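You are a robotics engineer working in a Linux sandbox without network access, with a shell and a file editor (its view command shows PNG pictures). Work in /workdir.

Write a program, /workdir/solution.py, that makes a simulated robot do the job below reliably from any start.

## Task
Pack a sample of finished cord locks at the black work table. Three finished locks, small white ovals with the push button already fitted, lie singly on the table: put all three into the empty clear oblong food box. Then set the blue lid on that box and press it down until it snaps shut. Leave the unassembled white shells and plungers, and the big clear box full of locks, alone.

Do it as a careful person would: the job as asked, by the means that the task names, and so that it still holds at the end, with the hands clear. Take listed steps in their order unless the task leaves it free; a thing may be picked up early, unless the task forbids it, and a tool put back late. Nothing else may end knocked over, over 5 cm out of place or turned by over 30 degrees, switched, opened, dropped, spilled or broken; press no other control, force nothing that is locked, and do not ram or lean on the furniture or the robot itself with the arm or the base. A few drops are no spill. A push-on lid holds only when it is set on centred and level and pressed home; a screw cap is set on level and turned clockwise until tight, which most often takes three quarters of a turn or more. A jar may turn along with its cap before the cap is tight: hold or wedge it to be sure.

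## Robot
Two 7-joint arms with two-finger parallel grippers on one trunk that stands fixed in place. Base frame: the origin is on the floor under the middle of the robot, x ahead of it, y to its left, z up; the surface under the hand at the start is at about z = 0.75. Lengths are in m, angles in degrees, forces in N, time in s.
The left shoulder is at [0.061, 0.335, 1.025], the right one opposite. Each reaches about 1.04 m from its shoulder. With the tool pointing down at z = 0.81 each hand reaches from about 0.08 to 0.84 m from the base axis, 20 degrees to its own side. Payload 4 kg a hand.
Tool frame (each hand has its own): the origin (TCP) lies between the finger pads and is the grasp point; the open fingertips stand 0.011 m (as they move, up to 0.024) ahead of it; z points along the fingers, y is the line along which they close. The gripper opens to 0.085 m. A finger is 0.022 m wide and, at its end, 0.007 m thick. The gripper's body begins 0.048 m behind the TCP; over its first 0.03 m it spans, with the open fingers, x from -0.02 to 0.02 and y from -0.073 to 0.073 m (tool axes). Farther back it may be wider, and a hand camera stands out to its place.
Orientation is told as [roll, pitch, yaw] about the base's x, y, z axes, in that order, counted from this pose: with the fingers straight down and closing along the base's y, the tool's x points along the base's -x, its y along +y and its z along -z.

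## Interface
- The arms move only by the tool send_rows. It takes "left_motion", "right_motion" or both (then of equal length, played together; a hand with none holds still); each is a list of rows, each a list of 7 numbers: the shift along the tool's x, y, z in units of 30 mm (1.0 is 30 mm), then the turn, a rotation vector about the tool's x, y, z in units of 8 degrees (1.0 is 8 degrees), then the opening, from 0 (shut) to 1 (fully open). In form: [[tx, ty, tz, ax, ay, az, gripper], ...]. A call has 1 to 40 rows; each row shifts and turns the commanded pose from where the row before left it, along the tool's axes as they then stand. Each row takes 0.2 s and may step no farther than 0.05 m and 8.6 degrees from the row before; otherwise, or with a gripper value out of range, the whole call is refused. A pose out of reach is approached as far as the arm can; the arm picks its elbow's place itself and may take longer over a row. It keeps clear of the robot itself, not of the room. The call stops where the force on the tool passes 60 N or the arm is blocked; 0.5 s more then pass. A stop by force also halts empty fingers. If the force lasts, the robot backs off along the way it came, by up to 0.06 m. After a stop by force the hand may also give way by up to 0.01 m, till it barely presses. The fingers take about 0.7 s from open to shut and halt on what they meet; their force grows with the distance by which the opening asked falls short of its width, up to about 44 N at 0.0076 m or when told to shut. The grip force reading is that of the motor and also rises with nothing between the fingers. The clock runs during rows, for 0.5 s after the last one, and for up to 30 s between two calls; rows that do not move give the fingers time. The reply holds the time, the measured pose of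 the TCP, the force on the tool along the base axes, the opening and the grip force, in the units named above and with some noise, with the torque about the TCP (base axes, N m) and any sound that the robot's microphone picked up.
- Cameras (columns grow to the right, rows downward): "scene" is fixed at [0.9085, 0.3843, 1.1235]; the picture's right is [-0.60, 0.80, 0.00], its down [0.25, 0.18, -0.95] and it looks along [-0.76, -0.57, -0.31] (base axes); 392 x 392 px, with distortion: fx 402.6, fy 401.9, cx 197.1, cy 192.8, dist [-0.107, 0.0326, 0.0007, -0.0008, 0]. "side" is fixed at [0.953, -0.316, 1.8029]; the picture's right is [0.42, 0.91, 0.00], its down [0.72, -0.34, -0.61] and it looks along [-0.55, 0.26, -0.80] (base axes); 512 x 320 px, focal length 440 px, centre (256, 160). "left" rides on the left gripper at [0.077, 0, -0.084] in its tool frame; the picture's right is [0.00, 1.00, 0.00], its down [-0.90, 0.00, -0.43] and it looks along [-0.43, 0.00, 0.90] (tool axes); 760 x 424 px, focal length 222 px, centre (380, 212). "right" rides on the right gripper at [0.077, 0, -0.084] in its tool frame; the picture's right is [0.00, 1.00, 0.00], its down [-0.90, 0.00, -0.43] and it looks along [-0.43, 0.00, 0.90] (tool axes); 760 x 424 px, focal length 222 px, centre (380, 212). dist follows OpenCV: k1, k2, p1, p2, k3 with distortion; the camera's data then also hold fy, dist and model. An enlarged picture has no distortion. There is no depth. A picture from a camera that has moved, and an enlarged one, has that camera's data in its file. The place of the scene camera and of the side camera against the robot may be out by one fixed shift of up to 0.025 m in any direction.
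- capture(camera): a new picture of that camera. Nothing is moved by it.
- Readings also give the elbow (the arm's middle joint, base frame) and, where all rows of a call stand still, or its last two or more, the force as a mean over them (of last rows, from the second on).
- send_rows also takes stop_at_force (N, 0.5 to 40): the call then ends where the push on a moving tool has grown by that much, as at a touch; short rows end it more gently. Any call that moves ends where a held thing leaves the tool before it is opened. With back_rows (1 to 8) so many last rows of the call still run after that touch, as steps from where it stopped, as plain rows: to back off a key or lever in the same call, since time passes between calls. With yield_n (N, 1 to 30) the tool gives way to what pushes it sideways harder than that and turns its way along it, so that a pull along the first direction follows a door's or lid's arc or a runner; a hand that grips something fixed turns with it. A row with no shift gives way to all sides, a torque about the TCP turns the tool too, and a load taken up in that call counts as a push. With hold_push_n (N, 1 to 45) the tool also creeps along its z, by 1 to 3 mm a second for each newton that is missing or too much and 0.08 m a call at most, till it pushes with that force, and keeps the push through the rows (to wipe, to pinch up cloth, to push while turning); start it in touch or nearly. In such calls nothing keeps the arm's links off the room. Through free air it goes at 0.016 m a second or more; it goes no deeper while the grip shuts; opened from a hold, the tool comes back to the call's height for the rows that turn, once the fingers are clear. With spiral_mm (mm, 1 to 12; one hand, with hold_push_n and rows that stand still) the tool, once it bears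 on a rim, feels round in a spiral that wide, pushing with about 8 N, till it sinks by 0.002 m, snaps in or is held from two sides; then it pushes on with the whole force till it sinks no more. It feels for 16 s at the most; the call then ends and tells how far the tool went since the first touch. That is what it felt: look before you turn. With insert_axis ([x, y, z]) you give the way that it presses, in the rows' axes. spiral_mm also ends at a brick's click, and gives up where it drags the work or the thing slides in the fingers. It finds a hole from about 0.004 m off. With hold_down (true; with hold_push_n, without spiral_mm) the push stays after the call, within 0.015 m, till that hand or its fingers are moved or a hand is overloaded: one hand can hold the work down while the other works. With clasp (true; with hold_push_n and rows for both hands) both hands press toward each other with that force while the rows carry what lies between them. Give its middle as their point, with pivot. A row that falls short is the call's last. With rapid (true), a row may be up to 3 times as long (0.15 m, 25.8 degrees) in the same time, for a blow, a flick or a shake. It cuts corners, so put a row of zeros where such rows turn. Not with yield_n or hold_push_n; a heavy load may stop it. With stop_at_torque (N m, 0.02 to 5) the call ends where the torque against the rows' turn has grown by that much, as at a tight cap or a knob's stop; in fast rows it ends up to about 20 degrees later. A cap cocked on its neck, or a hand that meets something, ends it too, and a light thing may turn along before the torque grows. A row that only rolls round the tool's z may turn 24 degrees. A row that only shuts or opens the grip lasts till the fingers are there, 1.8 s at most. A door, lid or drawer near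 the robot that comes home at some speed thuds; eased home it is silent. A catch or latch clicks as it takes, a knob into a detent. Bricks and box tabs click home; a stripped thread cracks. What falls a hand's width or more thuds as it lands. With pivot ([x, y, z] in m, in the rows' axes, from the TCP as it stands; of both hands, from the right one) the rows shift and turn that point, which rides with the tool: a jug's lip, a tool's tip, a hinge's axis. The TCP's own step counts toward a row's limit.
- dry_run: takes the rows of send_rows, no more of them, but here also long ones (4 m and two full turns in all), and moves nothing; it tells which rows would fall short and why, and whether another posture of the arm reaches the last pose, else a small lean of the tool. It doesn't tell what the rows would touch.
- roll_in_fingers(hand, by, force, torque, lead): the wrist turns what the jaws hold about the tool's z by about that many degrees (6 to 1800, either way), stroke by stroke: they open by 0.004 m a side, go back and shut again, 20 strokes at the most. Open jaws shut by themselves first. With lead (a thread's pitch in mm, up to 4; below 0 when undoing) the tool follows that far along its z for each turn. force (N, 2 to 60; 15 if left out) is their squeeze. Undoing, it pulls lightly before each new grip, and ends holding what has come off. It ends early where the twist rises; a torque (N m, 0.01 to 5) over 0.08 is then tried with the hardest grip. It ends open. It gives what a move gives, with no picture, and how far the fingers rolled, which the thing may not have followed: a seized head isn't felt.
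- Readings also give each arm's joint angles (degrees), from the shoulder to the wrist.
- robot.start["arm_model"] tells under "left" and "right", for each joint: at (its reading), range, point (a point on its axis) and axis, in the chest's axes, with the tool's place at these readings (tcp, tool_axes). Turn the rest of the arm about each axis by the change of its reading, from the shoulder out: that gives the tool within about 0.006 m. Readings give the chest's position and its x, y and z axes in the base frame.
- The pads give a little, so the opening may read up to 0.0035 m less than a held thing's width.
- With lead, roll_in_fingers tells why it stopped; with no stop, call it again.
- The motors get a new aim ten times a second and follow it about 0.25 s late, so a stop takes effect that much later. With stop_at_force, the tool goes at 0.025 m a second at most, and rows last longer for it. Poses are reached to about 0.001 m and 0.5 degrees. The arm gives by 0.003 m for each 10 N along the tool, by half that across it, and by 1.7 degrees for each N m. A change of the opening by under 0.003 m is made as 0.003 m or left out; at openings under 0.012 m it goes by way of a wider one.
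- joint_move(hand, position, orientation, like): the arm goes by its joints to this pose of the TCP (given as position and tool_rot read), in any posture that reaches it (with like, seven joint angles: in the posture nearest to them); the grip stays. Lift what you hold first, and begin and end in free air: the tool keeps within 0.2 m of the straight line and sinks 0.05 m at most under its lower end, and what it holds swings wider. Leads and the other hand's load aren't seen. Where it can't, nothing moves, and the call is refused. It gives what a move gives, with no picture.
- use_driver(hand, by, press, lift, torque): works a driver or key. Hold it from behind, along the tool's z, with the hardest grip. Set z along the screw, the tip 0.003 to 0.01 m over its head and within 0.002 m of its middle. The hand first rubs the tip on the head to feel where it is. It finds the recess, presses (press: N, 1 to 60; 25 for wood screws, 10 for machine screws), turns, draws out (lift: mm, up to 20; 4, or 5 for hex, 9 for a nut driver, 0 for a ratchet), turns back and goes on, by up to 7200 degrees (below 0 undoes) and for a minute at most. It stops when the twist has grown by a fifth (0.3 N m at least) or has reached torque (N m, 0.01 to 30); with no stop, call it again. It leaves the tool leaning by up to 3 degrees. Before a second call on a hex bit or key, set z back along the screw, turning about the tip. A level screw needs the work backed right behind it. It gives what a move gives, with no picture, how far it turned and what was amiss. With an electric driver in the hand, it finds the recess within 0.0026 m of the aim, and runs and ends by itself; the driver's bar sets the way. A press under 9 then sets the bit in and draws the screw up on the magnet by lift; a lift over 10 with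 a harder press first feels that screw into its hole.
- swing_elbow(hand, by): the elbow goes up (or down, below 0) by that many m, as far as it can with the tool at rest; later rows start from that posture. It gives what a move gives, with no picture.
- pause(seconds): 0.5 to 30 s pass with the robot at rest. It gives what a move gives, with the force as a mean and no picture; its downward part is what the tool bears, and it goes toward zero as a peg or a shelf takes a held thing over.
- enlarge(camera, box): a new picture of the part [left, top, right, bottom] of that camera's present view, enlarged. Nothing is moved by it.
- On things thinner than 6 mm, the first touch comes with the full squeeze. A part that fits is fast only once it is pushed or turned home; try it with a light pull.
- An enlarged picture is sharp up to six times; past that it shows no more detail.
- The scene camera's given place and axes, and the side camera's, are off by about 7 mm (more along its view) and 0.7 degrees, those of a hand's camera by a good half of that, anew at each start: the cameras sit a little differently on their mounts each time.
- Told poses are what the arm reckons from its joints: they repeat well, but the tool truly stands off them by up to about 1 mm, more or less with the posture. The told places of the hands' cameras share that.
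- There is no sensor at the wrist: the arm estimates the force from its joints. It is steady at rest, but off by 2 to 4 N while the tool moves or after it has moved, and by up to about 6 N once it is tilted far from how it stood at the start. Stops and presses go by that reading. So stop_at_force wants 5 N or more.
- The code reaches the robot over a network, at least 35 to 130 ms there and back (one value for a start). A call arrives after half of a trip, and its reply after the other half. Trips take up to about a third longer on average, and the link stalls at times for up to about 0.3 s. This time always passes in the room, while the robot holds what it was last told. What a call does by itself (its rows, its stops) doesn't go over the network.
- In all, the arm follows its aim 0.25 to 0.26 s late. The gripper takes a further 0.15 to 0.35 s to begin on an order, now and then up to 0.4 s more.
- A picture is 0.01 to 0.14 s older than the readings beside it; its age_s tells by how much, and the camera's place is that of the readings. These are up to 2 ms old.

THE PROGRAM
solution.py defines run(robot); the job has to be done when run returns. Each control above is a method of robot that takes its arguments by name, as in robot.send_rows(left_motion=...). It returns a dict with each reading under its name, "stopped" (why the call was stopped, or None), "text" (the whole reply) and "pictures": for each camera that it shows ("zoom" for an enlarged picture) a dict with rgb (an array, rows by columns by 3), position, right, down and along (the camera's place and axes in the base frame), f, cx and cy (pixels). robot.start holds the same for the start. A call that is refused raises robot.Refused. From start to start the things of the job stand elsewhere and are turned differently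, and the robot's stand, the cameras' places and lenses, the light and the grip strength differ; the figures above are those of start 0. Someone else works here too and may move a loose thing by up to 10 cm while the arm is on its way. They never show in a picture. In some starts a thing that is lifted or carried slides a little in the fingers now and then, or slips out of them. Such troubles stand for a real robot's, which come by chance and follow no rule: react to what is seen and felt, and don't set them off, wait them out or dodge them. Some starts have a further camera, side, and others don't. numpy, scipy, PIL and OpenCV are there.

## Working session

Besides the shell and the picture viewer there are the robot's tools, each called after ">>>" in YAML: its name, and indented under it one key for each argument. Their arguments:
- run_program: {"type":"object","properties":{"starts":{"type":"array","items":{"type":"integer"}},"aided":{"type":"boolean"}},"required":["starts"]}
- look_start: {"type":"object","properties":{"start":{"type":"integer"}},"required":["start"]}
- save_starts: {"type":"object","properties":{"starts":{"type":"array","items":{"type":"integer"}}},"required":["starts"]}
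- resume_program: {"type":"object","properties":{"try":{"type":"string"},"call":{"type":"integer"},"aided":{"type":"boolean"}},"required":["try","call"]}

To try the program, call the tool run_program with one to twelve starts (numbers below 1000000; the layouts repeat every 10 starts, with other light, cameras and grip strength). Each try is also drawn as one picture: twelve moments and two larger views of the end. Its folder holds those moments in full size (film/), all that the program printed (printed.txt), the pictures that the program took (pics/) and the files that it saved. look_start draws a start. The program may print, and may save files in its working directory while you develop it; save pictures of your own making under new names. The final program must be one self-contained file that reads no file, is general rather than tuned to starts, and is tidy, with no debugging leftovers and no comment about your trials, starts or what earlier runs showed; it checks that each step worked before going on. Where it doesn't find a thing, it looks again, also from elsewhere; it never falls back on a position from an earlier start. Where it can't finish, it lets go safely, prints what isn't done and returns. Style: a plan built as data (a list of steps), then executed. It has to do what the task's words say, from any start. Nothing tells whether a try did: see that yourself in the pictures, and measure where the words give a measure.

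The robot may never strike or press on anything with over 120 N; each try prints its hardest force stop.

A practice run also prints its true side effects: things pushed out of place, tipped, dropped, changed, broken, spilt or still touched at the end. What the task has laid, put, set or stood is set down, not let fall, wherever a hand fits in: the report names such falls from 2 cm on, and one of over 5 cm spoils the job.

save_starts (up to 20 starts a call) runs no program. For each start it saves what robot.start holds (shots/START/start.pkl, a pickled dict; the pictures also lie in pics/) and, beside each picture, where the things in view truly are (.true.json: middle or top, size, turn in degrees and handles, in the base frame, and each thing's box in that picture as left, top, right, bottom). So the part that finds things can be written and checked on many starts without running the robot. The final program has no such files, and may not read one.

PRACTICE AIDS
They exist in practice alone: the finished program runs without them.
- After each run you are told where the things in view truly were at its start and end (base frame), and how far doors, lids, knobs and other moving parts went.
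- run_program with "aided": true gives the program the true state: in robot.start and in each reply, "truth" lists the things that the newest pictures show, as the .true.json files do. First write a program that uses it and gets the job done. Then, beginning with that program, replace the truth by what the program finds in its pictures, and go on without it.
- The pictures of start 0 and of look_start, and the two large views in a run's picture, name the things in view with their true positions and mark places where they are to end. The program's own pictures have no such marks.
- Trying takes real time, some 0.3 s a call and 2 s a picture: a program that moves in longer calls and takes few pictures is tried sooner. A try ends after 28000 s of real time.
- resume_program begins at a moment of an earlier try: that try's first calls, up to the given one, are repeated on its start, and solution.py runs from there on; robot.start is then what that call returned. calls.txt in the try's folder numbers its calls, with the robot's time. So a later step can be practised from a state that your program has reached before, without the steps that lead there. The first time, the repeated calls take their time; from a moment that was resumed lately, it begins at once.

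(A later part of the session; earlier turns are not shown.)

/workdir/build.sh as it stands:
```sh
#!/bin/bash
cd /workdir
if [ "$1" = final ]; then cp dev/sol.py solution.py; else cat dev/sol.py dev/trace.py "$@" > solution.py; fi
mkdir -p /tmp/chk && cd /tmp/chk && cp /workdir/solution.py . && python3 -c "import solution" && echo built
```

```bash
cd /workdir && sed -n 420,800p dev/sol.py
```

```text
    if len(points) * chart.cell ** 2 < 0.3 * LID.length * LID.width:
        return None
    centre, size, yaw = cv2.minAreaRect(points[:, :2].astype(np.float32))
    return Pose(np.array([*centre, middle[2]]), turn(z=yaw + 90 * (size[1] > size[0])))


def lock_pattern(yaw, cell, button=True):
    """How a lock looks from above: an oval shell with two holes and a slot, and its button."""
    size = 2 * int(0.02 / cell) + 1
    xs, ys = np.meshgrid(*2 * [(np.arange(4 * size) - (4 * size - 1) / 2) * cell / 4 / MM])
    x, y, _ = np.moveaxis(np.dstack([xs, ys, 0 * xs]) @ turn(z=yaw), -1, 0)
    body = np.abs(x / 8.8) ** 2.4 + np.abs(y / 12.3) ** 2.4 < 1
    body |= button & (x > 0) & (x < 13.6) & (np.abs(y) < 8.2)
    holes = (np.hypot(x - 0.5, np.abs(y) - 5) < 2.2) | ((np.abs(y) < 0.7) & (np.abs(x - 0.8) < 3))
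    pattern = (body * (1 - 0.4 * holes)).astype(np.float32)
    return cv2.resize(pattern, (size, size), interpolation=cv2.INTER_AREA)


def match_lock(chart, pattern):
    """How well the pattern fits at each cell.

    From afar a lock has to lie by itself. Close up it may touch other things, but then its
    holes count too, which a spot of glare lacks.
    """
    white, body = chart.rgb.min(-1), (pattern > 0.25).astype(np.uint8)
    if chart.cell > MM:
        return likeness(white, pattern, np.ones_like(body))
    return (2 * likeness(white, pattern, cv2.dilate(body, disk(7)))
            + likeness(white, pattern, cv2.erode(body, disk(7)))) / 3


def spot_locks(view, middle, half, close):
    """Poses of white things that look more like a finished lock than a bare shell, best first."""
    cell, step, least, contrast = (0.6 * MM, 6, 0.6, 1.0) if close else (1.5 * MM, 10, 0.75, 1.3)
    chart = Chart(view, middle, np.add(half, 0.02), cell)
    yaws = np.arange(0, 360, step)
    patterns = [lock_pattern(yaw, cell) for yaw in yaws]
    scores = np.array([match_lock(chart, pattern) for pattern in patterns])
    bare = np.max([match_lock(chart, lock_pattern(yaw, cell, False)) for yaw in range(0, 180, 10)], 0)
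    bare = cv2.dilate(bare, disk(0.008 / cell))
    shown = cv2.erode(chart.shown.astype(np.uint8), disk(0.024 / cell), borderValue=0)
    locks = []
    for score, row, column in peaks(scores.max(0) * shown, least, 0.014 / cell, 12):
        best = scores[:, row, column].argmax()
        patch = cv2.getRectSubPix(chart.rgb, patterns[best].shape, (column, row))
        body = np.median(patch[patterns[best] > 0.9], axis=0)
        ground = np.median(patch[patterns[best] < 0.1], axis=0)
        if score > bare[row, column] and body.min() > max(0.7 * body.max(), contrast * ground.min()):
            locks.append(Pose(chart.points[row, column], turn(z=yaws[best])))
    return locks


def spot_blobs(view, middle, half):
    """Poses of light things as long as a lock, whatever their outline; y is their long way."""
    chart = Chart(view, middle, half, MM)
    white = cv2.morphologyEx(chart.rgb.min(-1), cv2.MORPH_OPEN, disk(5)).astype(np.uint8)
    ground, blobs = cv2.medianBlur(white, 41), []
    for level in range(240, 40, -8):
        light = (white > level).astype(np.uint8)
        for outline in cv2.findContours(light, cv2.RETR_LIST, cv2.CHAIN_APPROX_SIMPLE)[0]:
            (column, row), (a, b), yaw = cv2.minAreaRect(outline)
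            cell = int(row), int(column)
            if (19 < max(a, b) < 28 and 5.5 < min(a, b) < 24 and chart.shown[cell]
                    and white[cell] > level > 1.2 * ground[cell]
                    and not among(chart.points[cell], [blob.place for blob in blobs])):
                blobs.append(Pose(chart.points[cell], turn(z=yaw + 90 * (a > b))))
    return blobs


# ---------------------------------------------------------------- a hand

class Hand:
    def __init__(self, robot, name, side):
        self.robot, self.name, self.side = robot, name, side
        self.reading = robot.start
        self.yaw = yaw_of(self.pose.axes @ DOWN)    # counted on through whole turns
        self.opening = FULL_OPENING
        self.mount = ORIGIN
        self.calibrated = False
        self.held_width = None                      # least width while it holds something
        self.sounds = []
        self.plain = View(robot.start["pictures"][name], ORIGIN, FULL_OPENING)
        self.eye = self.pose.inverse() @ self.plain.told

    @property
    def pose(self):
        angles = self.reading[self.name + "_tool_rot"]
        return Pose(np.array(self.reading[self.name + "_position"]),
                    Rotation.from_euler("xyz", angles, degrees=True).as_matrix() @ DOWN)

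    @property
    def width(self):
        return self.reading[self.name + "_gripper_width"]

    def stretch(self, place):
        return apart(place, SHOULDER * [1, self.side])

    def easy_yaw(self, yaw, middle=80):
        """Of yaw and its opposite, the one that leaves the wrist more room."""
        return self.side * middle + wrap(yaw - self.side * middle, 180)

    def unwound(self, axes):
        """The yaw of these tool axes that the wrist reaches with the least turning."""
        yaw = self.yaw + wrap(yaw_of(axes @ DOWN) - self.yaw)
        return yaw + 360 * self.side * (int(self.side * yaw < -45) - int(self.side * yaw > 325))

    def line(self, start, goal, step, about=np.zeros(3)):
        """Poses, one a row, that take the tool point `about` straight from start to goal."""
        yaws = np.array([self.yaw + wrap(yaw_of(start.axes @ DOWN) - self.yaw), self.unwound(goal.axes)])
        ends = np.array([[*pose.carry(about), *turn_vector(pose.axes @ DOWN @ turn(z=-yaw)), yaw]
                         for pose, yaw in zip((start, goal), yaws)])
        change = ends[1] - ends[0]
        rows = int(max(np.linalg.norm(change[:3]) / step, np.linalg.norm(change[3:]) / 7.5)) + 1
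        return [Pose(v[:3], turn(*v[3:6]) @ turn(z=v[6]) @ DOWN).moved(*-about)
                for v in np.linspace(*ends, rows + 1)[1:]]

    def follow(self, poses, rest=2, **options):
        """Run through the poses and rest; False if the call was stopped."""
        poses = [self.pose, *poses]
        steps = [a.inverse() @ b for a, b in zip(poses, poses[1:])] + [ORIGIN] * rest
        rows = [[*(s.place / 0.03), *(turn_vector(s.axes) / 8), self.opening / FULL_OPENING] for s in steps]
        yaws = self.yaw + np.cumsum([wrap(yaw_of(b.axes @ a.axes.T)) for a, b in zip(poses[:1] + poses, poses)])
        for first in range(0, len(rows), 40):
            motion = {self.name + "_motion": np.array(rows[first:first + 40]).tolist()}
            self.reading = self.robot.send_rows(**motion, **options)
            self.sounds += [line for line in self.reading["text"].splitlines() if line.startswith("heard")]
            if self.reading["stopped"]:
                break
        now = self.pose
        nearest = np.argmin([np.linalg.norm(p.place - now.place) + 0.1 * np.linalg.norm(p.axes - now.axes)
                             for p in poses])
        self.yaw = yaws[nearest] + wrap(yaw_of(now.axes @ DOWN) - yaws[nearest])
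        if self.held_width and self.width < self.held_width:
            self.held_width = None
            raise Setback("it slipped out of the fingers")
        return not self.reading["stopped"]

    def move(self, goal, step=0.04, about=np.zeros(3)):
        """Go through free air; False if the goal is out of reach."""
        expect(self.follow(self.line(self.pose, goal, step, about)), "the arm was stopped on its way")
        return self.pose.near(goal, 0.004, 2)

    def reach(self, goal, **options):
        expect(any(self.move(goal, **options) for _ in range(2)),
               "the place is out of the arm's reach")

    def feel_to(self, goal, step=0.002):
        """Go slowly, and slower at the end, till the goal or a touch; returns the way left."""
        way = goal.place - self.pose.place
        last = Pose(goal.place - way * min(1, 0.014 / (np.linalg.norm(way) + 1e-9)), goal.axes)
        self.follow(self.line(self.pose, last, 0.005) + self.line(last, goal, step), stop_at_force=TOUCH)
        return np.linalg.norm(goal.place - self.pose.place)

    def rise_to(self, height):
        if self.pose.place[2] < height - 0.005:
            self.move(self.pose.at_height(height), step=0.025)

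    def grip(self, opening):
        self.held_width, self.opening = None, opening
        self.follow([], rest=3)

    def aim(self, target, yaw, height, aside=0.0, roll=0.0):
        """Put the camera over the target, with the fingers out of the way."""
        camera = pointing_down(target, yaw).moved(0.025, aside, -height).turned(x=roll)
        self.move(camera.moved(*-self.eye.place))

    def look(self, target=None, radius=None):
        """A new picture; with a target, enlarged to show that much of its surroundings."""
        if target is not None:
            ring = [target + turn(z=angle) @ [radius, 0, 0] for angle in range(0, 360, 30)]
            pixels = self.plain.pixels(ring, self.pose @ self.eye @ self.mount)
            corners = np.clip([pixels.min(0), pixels.max(0)], 0, self.plain.size).astype(int)
            if np.all(corners[1] - corners[0] > 30):
                reply = self.robot.enlarge(camera=self.name, box=corners.ravel().tolist())
                return View(reply["pictures"]["zoom"], self.mount, self.width)
        return View(self.robot.capture(camera=self.name)["pictures"][self.name], self.mount, self.width)


# ---------------------------------------------------------------- the job

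def lid_grasp(side):
    """The tool's pose in the lid's frame when it pinches the ridge opposite the given side."""
    return pointing_down([0, -side * LID_RIDGE, LID_RECESS + FINGERTIP], 180)


def hook_pose(side, along, across, depth, roll, pitch):
    """The lid's pose in the box's frame at a stage of HOOK."""
    corner = MM * np.array([81 + along, side * (45 + across), -depth])
    return Pose(corner, turn(-side * roll, pitch)).moved(-0.0815, -side * 0.0455)


class Job:
    def __init__(self, robot):
        self.hands = [Hand(robot, "right", -1), Hand(robot, "left", 1)]
        self.hand = self.hands[0]   # the one at work
        self.parked = None          # the one that is out of the way
        self.box = None
        self.box_home = None        # where it stood when the lid first came to it
        self.box_lost = False
        self.lid = None
        self.missed_side = None     # of the lid, if the last pinch failed
        self.losses = []            # where the hand was when a lock got away
        self.none_lie_flat = False  # a missing lock may lean or stand on edge
        self.packed = []            # places of the locks in the box's frame
        self.leads = []             # where further locks may lie
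        self.dismissed = []         # leads that turned out to be something else
        self.taken_from = None      # the tool's pose when it took what it holds

    @property
    def table(self):
        return self.box.place[2] - BOX_HEIGHT if self.box else ROUGH_TABLE

    @property
    def travel_height(self):
        return self.table + BOX_HEIGHT + FINGERTIP + 0.035

    # ------------------------------------------------------------ hands

    def park(self, hand):
        hand.rise_to(self.travel_height)
        hand.move(pointing_down([0.33, 0.42 * hand.side, self.table + 0.3], 45 * hand.side))

    def use(self, hand):
        other = self.hands[hand is self.hands[0]]
        if other is not self.parked:
            self.park(other)
        self.hand, self.parked = hand, other
        hand.rise_to(self.travel_height)
        return hand

    def hand_for(self, *places):
        """A hand that reaches all these places well, with its camera calibrated."""
        def effort(hand):
            stretch = max(hand.stretch(place) for place in places)
            return stretch - 0.13 * (hand is self.hand and stretch < REACH - 0.1)

        hand = self.use(min(self.hands, key=effort))
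        if not hand.calibrated:
            self.calibrate(hand)
        return hand

    def let_go(self):
        """Put back whatever is still held, and get the hand up."""
        hand = self.hand
        try:
            if hand.held_width:
                hand.rise_to(self.travel_height)
                hand.move(self.taken_from.at_height(hand.pose.place[2]), step=0.025)
                hand.feel_to(self.taken_from.at_height(self.table + FINGERTIP - 0.002))
            hand.grip(min(hand.width + 0.012, FULL_OPENING))
            hand.rise_to(self.travel_height)
        except Setback as setback:
            print(f"While letting go: {setback}.")

    def clear(self):
        for hand in self.hands:
            try:
                self.park(hand)
            except Setback as setback:
                print(f"The {hand.name} hand is not parked: {setback}.")

    # ------------------------------------------------------------ looking

    def scout(self, last_seen=None):
        """Views from one place after another, first from over where a thing was last seen."""
        hands = sorted(self.hands, key=lambda hand: hand is not self.hand)
        spots = [(hand, x, hand.side * y, yaw) for hand in hands for x, y, yaw in LOOKOUTS]
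        if last_seen is not None:
            hand = next((h for h in hands if h.stretch(last_seen) < REACH - 0.1), hands[1])
            spots = [(hand, *last_seen[:2], yaw) for yaw in (30, 120, 210)] + spots
        for hand, x, y, yaw in spots:
            self.use(hand).opening = FULL_OPENING
            hand.aim([x, y, self.table], hand.side * yaw, 0.34)
            yield hand.look(), np.array([x + 0.1, y, self.table])

    def find_box(self):
        self.box_lost = True
        for view, middle in self.scout(self.box.place if self.box else None):
            box = spot_box(view, middle + BOX_HEIGHT * UP, (0.3, 0.4), 2 if self.hand.calibrated else 12)
            if box:
                self.box, self.box_lost = box.at_height(self.table + BOX_HEIGHT), False
                return
        raise Setback("the box is nowhere to be seen")

    def expect_box(self, seen):
        self.box_lost = not seen
        expect(seen, "the box is not where it was")

    def calibrate(self, hand):
        """Look at the box with the hand turned and leant in various ways."""
        traces, hand.opening = [], FULL_OPENING
        for yaw, height, roll in SURVEY:
            if len(traces) < 4:
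                hand.aim(self.box.place, hand.side * yaw, height, roll=roll)
                view = hand.look(self.box.place, 0.11)
                seen = spot_box(view, self.box.place, 0.03, 12)
                traces += [trace(BOX, view, seen.facing(self.box.yaw), 1.5)] if seen else []
        self.expect_box(len(traces) == 4)
        mount, box, agreement = fit_mount(traces, self.box)
        self.expect_box(agreement > 0.6)
        hand.mount, hand.calibrated, self.box = mount, True, box

    def watch_box(self, approach, aside=0.0):
        """Make an approach that depends on the box's pose, till the box is seen to be there.

        If it has gone, the hand steps up, and that far aside, for a wider view.
        """
        hand = self.hand
        for _ in range(4):
            approach()
            view = hand.look(self.box.place, 0.1)
            box, agreement = fit_box(view, self.box, 0.3)
            if agreement < 0.7:
                hand.move(hand.pose.moved(y=aside, z=-0.07))
                box = spot_box(hand.look(), self.box.place, 0.15, 0.3)
            self.expect_box(box)
            before, self.box = self.box, box.facing(self.box.yaw)
            if agreement >= 0.7 and self.box.near(before, 0.008, 5):
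                return view
        raise Setback("the box does not show clearly")

    # ------------------------------------------------------------ the locks

    def in_box(self, place):
        return BOX.gap(self.box, place) < -0.01

    def note_packed(self, locks):
        for lock in locks:
            if self.in_box(lock.place) and not among(self.box.local(lock.place), self.packed):
                self.packed.append(self.box.local(lock.place))

    def look_into_box(self, yaw):
        hand = self.use(self.hand)
        if not hand.calibrated:
            self.calibrate(hand)
        view = self.watch_box(lambda: hand.aim(self.box.place, yaw, 0.2))
        floor = self.box.moved(z=LOCK_MIDDLE - BOX_DEPTH).place
        self.note_packed(spot_locks(view, floor, 0.07, close=True))

    def box_holds(self, number):
        """Whether that many locks show in the box; glare may hide one from one side."""
        first, self.packed = self.hand.yaw, []
        for yaw in (first, first + 90):
            try:
                self.look_into_box(self.hand.easy_yaw(yaw, 110))
            except Setback:
                self.find_box()
                self.look_into_box(self.hand.easy_yaw(yaw, 110))
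            if len(self.packed) >= number:
                return True
        if self.none_lie_flat:
            self.note_packed(self.find_blobs(self.box.place)[0])
        return len(self.packed) >= number

    def find_blobs(self, place):
        """Light things near there that, unlike glare, stay put in three views; and the last view."""
        hand = self.hand_for(place, self.box.place)
        middle, seen = np.array([*place[:2], self.table + 0.014]), []
        for aside in (0.06, -0.06, 0):
            hand.aim(middle, hand.side * 25, 0.27, aside)
            view = hand.look(middle, 0.13)
            blobs = spot_blobs(view, middle, 0.14)
            seen.append([blob.place for blob in blobs])
        return [blob for blob in blobs if all(among(blob.place, places) for places in seen)], view

    def follow_leads(self):
        """Look closely at each lead till one is a finished lock; returns it and that view."""
        while self.leads:
            self.leads.sort(key=lambda lead: lead[1] * self.hand.side < 0)
            lead = self.leads.pop(0)
            hand = self.hand_for(lead, self.box.place)
            hand.aim(lead, hand.side * 25, 0.21)
            view = hand.look(lead, 0.06)
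            locks = spot_locks(view, lead, 0.025, close=True)
            if locks:
                return locks[0], view
            self.dismissed.append(lead)
        return None

    def find_lock(self):
        found = self.follow_leads()
```

```bash
cd /workdir && sed -n 800,1200p dev/sol.py
```

```text
        found = self.follow_leads()
        if found:
            return found
        for view, middle in self.scout(self.losses[-1] if self.losses else None):
            locks = spot_locks(view, middle + LOCK_MIDDLE * UP, (0.35, 0.45), close=False)
            self.leads = [place for place, _ in locks
                          if min(hand.stretch(place) for hand in self.hands) < REACH
                          and not self.in_box(place) and not among(place, self.dismissed)]
            del self.leads[LOCKS - len(self.packed):]
            found = self.follow_leads()
            if found:
                return found
        self.dismissed, self.none_lie_flat = [], bool(self.losses)
        for loss in reversed(self.losses):
            blobs, view = self.find_blobs(loss)
            blobs = [blob for blob in blobs if not self.in_box(blob.place)]
            if blobs:
                return min(blobs, key=lambda blob: apart(blob.place, loss)), view
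        raise Setback("no further finished lock is to be seen")

    def lock_grasp(self, lock, view):
        """A grasp with bare table under the fingers, and where to come down clear of the box."""
        def lightness(points):
            return sample(view.rgb, view.pixels(points)[None]).max(-1)

        def grid(xs, ys, z):
            return np.array([[x, s * y, z] for x in xs for y in ys for s in (1, -1)])

        def cost(choice):
            twist, shift = choice
            entry = grasp(twist).moved(x=shift)
            clutter = np.mean(lightness(entry.carry(tips)) > 1.6 * bare_table)
            overlap = max(0.0, 0.003 - BOX.gap(self.box, entry.carry(knuckles)).min())
            return overlap / 0.002 + 10 * clutter + abs(shift) / 0.03 + abs(twist) / 90

        def grasp(twist):
            place = [*lock.place[:2], self.table + FINGERTIP + 0.0004]
            return pointing_down(place, self.hand.easy_yaw(lock.yaw + twist))

        tips = grid(np.linspace(-0.012, 0.012, 7), (0.018, 0.022, 0.026), 0.02)
        knuckles = grid((-0.015, 0.015), np.linspace(0, 0.058, 5), 0)
        bare_table = np.percentile(lightness([lock.turned(z=a).carry([0.022, 0, 0]) for a in range(0, 360, 10)]), 30)
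        twist, shift = min(product((0, 20, -20, 90), np.arange(-6, 7) * 0.004), key=cost)
        return grasp(twist).moved(x=np.clip(shift, -0.003, 0.003)), grasp(twist).moved(x=shift)

    def pick_lock(self, lock, view):
        hand = self.hand
        grasp, entry = self.lock_grasp(lock, view)
        hand.opening = 0.037
        hand.reach(entry.at_height(self.travel_height))
        short = hand.feel_to(entry)
        expect(short < 0.03, "something is in the way of the fingers")
        if short > 0.002:
            hand.move(hand.pose.moved(z=-0.002))
        if apart(entry.place, grasp.place) > MM:
            hand.feel_to(grasp.at_height(hand.pose.place[2]))
        hand.grip(0.012)
        expect(0.016 < hand.width < 0.028, "the fingers missed the lock")
        hand.held_width, self.taken_from = 0.015, hand.pose
        hand.move(entry.at_height(self.travel_height), step=0.02)

    def place_lock(self):
        hand = self.hand
        slot = max(SLOTS, key=lambda s: min((apart(s, other) for other in self.packed), default=1))

        def goal():
            """Leaning toward the box's middle keeps the knuckles off the rim."""
            spot = self.box.moved(*slot, -BOX_DEPTH - 0.001).turned(y=-6 * np.sign(slot[0]))
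            return spot @ pointing_down(FINGERTIP * UP, hand.easy_yaw(self.box.yaw + 90, 90) - self.box.yaw)

        self.watch_box(lambda: hand.reach(goal().at_height(self.travel_height)))
        hand.reach(goal().at_height(self.travel_height - 0.02))
        expect(hand.feel_to(goal()) < 0.018, "the lock met something on its way into the box")
        hand.grip(hand.width + 0.008)
        hand.rise_to(self.travel_height)

    def pack_lock(self, number):
        if len(self.packed) >= number:
            return
        lock, view = self.find_lock()
        try:
            self.pick_lock(lock, view)
            self.place_lock()
        except Setback:
            self.losses.append(self.hand.pose.place)
            raise

    # ------------------------------------------------------------ the lid

    def measure_lid(self, rough):
        """The lid's full pose from two close views, or None if it is not about there."""
        hand = self.hand_for(rough.place, self.box.place)
        hand.opening = FULL_OPENING
        views, blobs = [], []
        for aside in (0.06, -0.06):
            hand.aim(rough.place, hand.easy_yaw(rough.yaw, 100), 0.23, aside)
            views.append(hand.look(rough.place, 0.125))
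            blobs.append(spot_lid(views[-1], rough.place, 0.2))
            if not blobs[-1]:
                return None
        middle = crossing([view.camera.place for view in views], [blob.place for blob in blobs])
        for roll, pitch in ((0, 0), (25, 0), (-25, 0), (0, 20), (0, -20)):
            guess = Pose(middle, blobs[0].axes).turned(roll, pitch).moved(z=-0.009)
            lid, agreement = fit(LID, views, guess, (20, 20, 20, 25, 25, 15), (20, 12, 6, 3, 1.5))
            if agreement > 0.7:
                return lid
        return None

    def find_lid(self):
        lid = self.lid and self.measure_lid(self.lid)
        views = self.scout(self.lid.place if self.lid else None)
        while not lid:
            view, middle = next(views, (None, None))
            expect(view, "the lid is nowhere to be seen")
            rough = spot_lid(view, middle + 0.017 * UP, (0.35, 0.45))
            lid = rough and self.measure_lid(rough)
        self.lid = lid.facing(self.lid.yaw) if self.lid else lid
        if self.lid_on_table() and self.lid.axes[2, 0] < -0.02:     # the tab props its end up
            self.lid = self.lid.turned(z=180)

    def lid_on_table(self):
        return self.lid.place[2] < self.table + 0.009

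    def lid_on_seat(self):
        return abs(self.box.local(self.lid.place)[2] + LID_SEAT) < 0.003 and self.lid.tilt < 1.5

    def lid_is_seated(self):
        self.find_lid()
        return self.lid_on_seat()

    def seat(self):
        """The box's frame, turned so that its x is where the held lid's tab is to go."""
        hand = self.hand
        return self.box.facing(hand.easy_yaw(self.box.yaw, np.clip(hand.side * hand.yaw, 70, 210)) + 180)

    def lid_side(self):
        """The side of the lid that is to lie away from the fingers."""
        def merit(side):
            points = (self.lid @ lid_grasp(side)).carry(GRIPPER)
            off_box = np.maximum(BOX.gap(self.box, points), self.box.local(points)[:, 2])
            room = min(off_box.min(), points[:, 2].min() - self.table)
            uphill = -side * self.lid.axes[2, 1] > 0.1
            homeward = side * self.box.facing(self.lid.yaw).local(home.place)[1] < 0
            return min(room, -0.005), side != self.missed_side, min(room, 0.002), uphill, homeward

        home = self.box_home or self.box
        return max((1, -1), key=merit)

    def see_lid(self, side, guess, slack):
        """The lid's pose, from a hand that is at its ridge."""
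        ridge = Pose(np.array([0, -side * LID_RIDGE, LID_RECESS]))
        lid, agreement = fit(LID, [self.hand.look()], guess, slack, (14, 7, 3, 1.5), ridge)
        expect(agreement > 0.6, "the lid is not where it was")
        return lid

    def pinch_lid(self, side):
        """The ridge is low, so the fingers go right down; a lid that may rock is pressed less."""
        hand, self.missed_side = self.hand, side
        above = (self.lid @ lid_grasp(side)).moved(z=-0.04)
        hand.opening = 0.026
        hand.reach(above.at_height(max(self.travel_height, above.place[2])))
        expect(hand.feel_to(above.moved(z=0.028)) < 0.004, "something is in the way of the fingers")
        self.lid = self.see_lid(side, self.lid, (3, 3, 2, 2, 2, 2))
        for depth in (0.004, 0.005) if self.lid_on_table() else (0.002, 0.003, 0.004):
            short = hand.feel_to((self.lid @ lid_grasp(side)).moved(z=depth))
            expect(short < depth + 0.003, "the fingers did not get astride the lid's ridge")
            hand.grip(0.0)
            if 0.008 < hand.width < 0.015:
                hand.held_width, self.taken_from, self.missed_side = 0.006, hand.pose, None
                return
            hand.grip(0.026)
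        raise Setback("the fingers missed the lid's ridge")

    def bring_lid(self, goal, held, step=0.03):
        """Move the lid, whose pose in the tool's frame is `held`."""
        self.hand.reach(goal @ held.inverse(), step=step, about=held.place)

    def lift_lid(self, side):
        """Take it up level, and out from under the box's rim if it lies that close."""
        place = np.array([*self.lid.place[:2], max(self.box.place[2] + HOVER, self.lid.place[2] + 0.02)])
        outline = self.lid.carry(LID.rings[0])
        gaps = BOX.gap(self.box, outline)
        if self.lid.place[2] < self.table + 0.045 and gaps.min() < 0.012:
            away = BOX.outward(self.box, place)
            place += 0.022 * away / (np.linalg.norm(away) + 1e-9)
        self.bring_lid(Pose(place, turn(z=self.lid.yaw)), lid_grasp(side).inverse(), step=0.012)

    def hook_lid(self, side):
        """Bring the held lid over the box and hook it on; False if it was stopped by a touch."""
        hand, held = self.hand, lid_grasp(side).inverse()
        self.watch_box(lambda: self.bring_lid(self.seat().moved(-0.035, side * 0.015, HOVER), held),
                       aside=-side * 0.12)
        held = hand.pose.inverse() @ self.see_lid(side, hand.pose @ held, (10, 1, 1.5, 5, 8, 3))
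        seat = self.seat()
        start = seat @ hook_pose(side, *HOOK[0][1:])
        self.bring_lid(start.moved(z=0.012), held)
        self.bring_lid(start, held)
        stages = np.vstack([np.linspace(a[1:], b[1:], b[0] + 1)[1:] for a, b in zip(HOOK, HOOK[1:])])
        poses = [seat @ hook_pose(side, *stage) @ held.inverse() for stage in stages]
        return hand.follow(poses, rest=0, stop_at_force=TOUCH)

    def set_lid(self):
        self.find_lid()
        hand, side = self.hand, self.lid_side()
        self.pinch_lid(side)
        try:
            self.lift_lid(side)
            if not self.hook_lid(side):
                hand.rise_to(self.travel_height + 0.01)
                expect(self.hook_lid(side), "the lid caught on the rim")
            hand.grip(0.026)
        finally:
            self.box_home = self.box_home or self.box
            if not hand.held_width:
                self.lid = hand.pose @ lid_grasp(side).inverse()
        hand.rise_to(self.travel_height + 0.02)

    def lid_home(self):
        """Where the seated lid would be if the box had not moved."""
        return (self.box_home or self.box).facing(self.lid.yaw).at_height(self.lid.place[2])

    def box_is_home(self):
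        return self.lid.near(self.lid_home(), 0.03, 20)

    def slide_box_home(self):
        """If the lid has shoved the box aside, draw it back by the lid."""
        if self.box_is_home():
            return
        self.reseat_lid()
        hand = self.hand
        self.pinch_lid(self.lid_side())
        try:
            self.bring_lid(self.lid_home(), hand.pose.inverse() @ self.lid, step=0.006)
        finally:
            hand.grip(0.026)
        hand.rise_to(self.travel_height + 0.02)
        self.box, self.lid = self.box_home, self.lid_home()
        self.find_lid()

    def reseat_lid(self):
        if not self.lid_is_seated():
            self.set_lid()
            expect(self.lid_is_seated(), "the lid is not on its seat")

    def snapped(self):
        return any("snap" in sound for hand in self.hands for sound in hand.sounds)

    def press_lid(self):
        if not self.lid_on_seat():
            self.reseat_lid()
        hand = self.hand
        hand.opening = 0.0
        for along, force in ((0, 30), (0.04, 40), (-0.04, 40)):
            top = pointing_down(self.lid.carry([along, 0, LID_RECESS + FINGERTIP]),
                                hand.easy_yaw(self.lid.yaw, 100))
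            hand.reach(top.moved(z=-0.02))
            expect(0.002 < hand.feel_to(top.moved(z=0.008), 0.001) < 0.011, "the lid's top is not where it was")
            hand.follow([], rest=12, hold_push_n=force)
            hand.rise_to(self.travel_height + 0.03)
            if self.snapped():
                return

    def lid_is_shut(self):
        return self.lid_is_seated() and self.snapped()


# ---------------------------------------------------------------- the plan

class Step(NamedTuple):
    what: str
    act: Callable
    worked: Callable
    tries: int


PLAN = [
    Step("find the food box", Job.find_box, partial(Job.box_holds, number=0), 3),
    *[Step(f"put lock {number} of {LOCKS} into the box", partial(Job.pack_lock, number=number),
           partial(Job.box_holds, number=number), 7) for number in range(1, LOCKS + 1)],
    Step("set the lid on the box", Job.set_lid, Job.lid_is_seated, 14),
    Step("see that the box is still in its place", Job.slide_box_home, Job.box_is_home, 4),
    Step("press the lid shut", Job.press_lid, Job.lid_is_shut, 5),
]


def attempt(robot, job, action):
    try:
        if job.box_lost:
            job.find_box()
        return action(job)
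    except (Setback, robot.Refused) as setback:
        print(f"  Setback: {setback}.")
        job.let_go()
        return False


def run(robot):
    job = Job(robot)
    for done, step in enumerate(PLAN):
        print(f"Step: {step.what}.")
        for _ in range(step.tries):
            attempt(robot, job, step.act)
            if attempt(robot, job, step.worked):
                break
        else:
            print("Not done: " + "; ".join(left.what for left in PLAN[done:]) + ".")
            break
    else:
        print("Done: the locks are in the box and its lid has snapped shut.")
    job.clear()
```

```bash
cd /workdir && cat dev/trace.py && cat dev/res.py && cat dev/x2.py && ./build.sh final && grep -c truth solution.py
```

```text
# ======== dev tracing (not part of the final program)
import time as _t, pickle as _pk
np.set_printoptions(precision=4, suppress=True, linewidth=200)
_log = open('trace.txt', 'w'); _print = print
def print(*a):
    _print(*a, file=_log, flush=True)
    if not str(a[0]).startswith('   ') and not str(a[0]).startswith('Step'): _print(*a)
_TR = {'truth': None, 'views': []}
def _fmt(p):
    if p is None: return 'None'
    v = turn_vector(turn(z=-p.yaw) @ p.axes)
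    return '%s yaw %.1f roll %.1f pitch %.1f' % (p.place, p.yaw, v[0], v[1])
def _true(*names):
    return [(o['name'][:8], o['centre'], o.get('yaw'), o.get('tilt')) for o in (_TR['truth'] or []) if o['name'] in names]
class _Robot:
    def __init__(s, r): s._r = r; s.start = r.start; s.Refused = r.Refused
    def send_rows(s, **k):
        r = s._r.send_rows(**k); h = 'left' if 'left_motion' in k else 'right'
        opt = {a: b for a, b in k.items() if not a.endswith('_motion')}
        heard = [l for l in r['text'].splitlines() if l.startswith('heard')]
        if _VERBOSE or r['stopped'] or heard:
            print('    t%.1f %s n%d' % (r['time_s'], h[0], len(k[h + '_motion'])), r[h + '_position'], r[h + '_tool_rot'], 'F', r[h + '_wrist_force'], 'w', r[h + '_gripper_width'], opt or '', (r['stopped'] or '')[:70], heard or '')
        return r
    def capture(s, **k): r = s._r.capture(**k); _TR['truth'] = r.get('truth'); return r
    def enlarge(s, **k): r = s._r.enlarge(**k); _TR['truth'] = r.get('truth'); return r
_VERBOSE = True
def _wrap(owner, name, after):
    f = getattr(owner, name)
    def g(*a, **k):
        r = f(*a, **k); after(r, *a, **k); return r
    setattr(owner, name, g)
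_wrap(Job, 'calibrate', lambda r, j, h: print('   calib', h.name, h.mount.place * 1000, turn_vector(h.mount.axes), 'box', _fmt(j.box), _true('lidded box')))
_wrap(Job, 'watch_box', lambda r, j, a, **k: print('   box', _fmt(j.box), _true('lidded box')))
_wrap(Job, 'look_into_box', lambda r, j, y: print('   packed', np.round(j.packed, 3).tolist(), _true('finished cord lock')))
_wrap(Job, 'lock_grasp', lambda r, j, l, v: print('   lock', _fmt(l), 'grasp yaw %.0f' % yaw_of(r[0].axes @ DOWN), 'entry', r[1].place - l.place, _true('finished cord lock')))
_wrap(Job, 'find_lid', lambda r, j: print('   lid', _fmt(j.lid), _true('lid', 'lidded box')))
_wrap(Job, 'see_lid', lambda r, j, s, g, k: print('   see_lid', s, 'rel', _fmt(lid_grasp(s) @ j.hand.pose.inverse() @ r), 'world', _fmt(r), 'guess', _fmt(g), _true('lid')))
_wrap(Hand, 'feel_to', lambda r, h, g, *a: print('   felt %.1f mm short' % (r * 1000), 't', h.reading['time_s'], h.pose.place, h.reading[h.name + '_wrist_force']))
_wrap(Hand, 'grip', lambda r, h, o: print('   grip %.3f ->' % o, h.width, h.reading[h.name + '_grip_force'], h.reading[h.name + '_wrist_force']))
def _keep(r, h, *a, **k):
    _TR['views'].append(dict(rgb=r.rgb.astype(np.uint8), told=tuple(r.told), camera=tuple(r.camera), f=r.f, centre=r.centre, gap=r.finger_gap, tool=tuple(h.pose), hand=h.name, t=h.reading['time_s'], truth=_TR['truth']))
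_wrap(Hand, 'look', _keep)
_run = run
def run(robot):
    try: _run(_Robot(robot))
    finally: _pk.dump(_TR['views'], open('views.pkl', 'wb'))
_fit = fit
def fit(shape, views, *a, **k):
    r = _fit(shape, views, *a, **k); print('     fit', 'box' if shape is BOX else 'lid', len(views), '%.2f' % r[1]); return r
_wrap(Job, 'find_blobs', lambda r, j, p: print('   blobs near', p, [_fmt(b) for b in r[0]], _true('finished cord lock')))

# ======== dev: resume helpers
def resumed(robot, opening=0.0):
    r = _Robot(robot)
    a = robot.capture(camera='right'); b = robot.capture(camera='left')
    st = dict(robot.pause(seconds=0.5)); st['pictures'] = {**a['pictures'], **b['pictures']}; r.start = st
    job = Job(r)
    for h in job.hands:
        h.opening = min(h.width, 0.085) if h.width > 0.03 else opening
        if h.side * h.yaw < -45: h.yaw += 360 * h.side
    return r, job
def truth(robot, name, cam='left'):
    for c in (cam, 'scene'):
        t = [o for o in robot.capture(camera=c).get('truth') or [] if o['name'] == name]
        if t: return t[0]
def prime(job, mounts, box):
    for h in job.hands:
        if h.name in mounts: h.mount = ORIGIN.nudged(np.array(mounts[h.name], float)); h.calibrated = True
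    job.box = Pose(np.array(box[:3]), turn(z=box[3])); job.hand = job.hands[1]
KNOWN = {8: ({'left': [2.938, -1.4056, 2.5378, -0.1732, 0.101, 0.1652]}, [0.5072, -0.0608, 0.8117, 166.2], [0.5168, -0.0411, 0.8079, -17.5]),
         2: ({'left': [-3.3677, -3.5165, 0.4971, -0.1016, -0.2367, -0.3614]}, [0.4984, -0.0049, 0.8113, 87.9], [0.5727, 0.1023, 0.7646, -67]),
         9: ({'left': [0.8749, -0.4738, 2.3951, -0.3391, -0.1731, 0.1545]}, [0.3313, 0.0071, 0.8115, 25.1], [0.292, 0.104, 0.75, -146])}
def known(job):
    p = truth(job.hands[1].robot, 'lidded box')['centre']
    k = min(KNOWN, key=lambda k: apart(KNOWN[k][1], p)); m, b, l = KNOWN[k]
    prime(job, m, b); job.lid = Pose(np.array(l[:3]), turn(z=l[3]))

_run0 = _run
def run(robot):
    r, job = resumed(robot, 0.03)
    h = min(job.hands, key=lambda h: h.pose.place[2]); job.losses.append(h.pose.place)
    print('LOCKS', [(o['centre'], o['tilt']) for o in robot.capture(camera=h.name)['truth'] if o['name'] == 'finished cord lock'])
    global Job
    keep = Job; PLAN[4:] = []
    Job = lambda robot: job
    try: _run0(r)
    finally: _pk.dump(_TR['views'], open('views.pkl', 'wb'))
built
0
```

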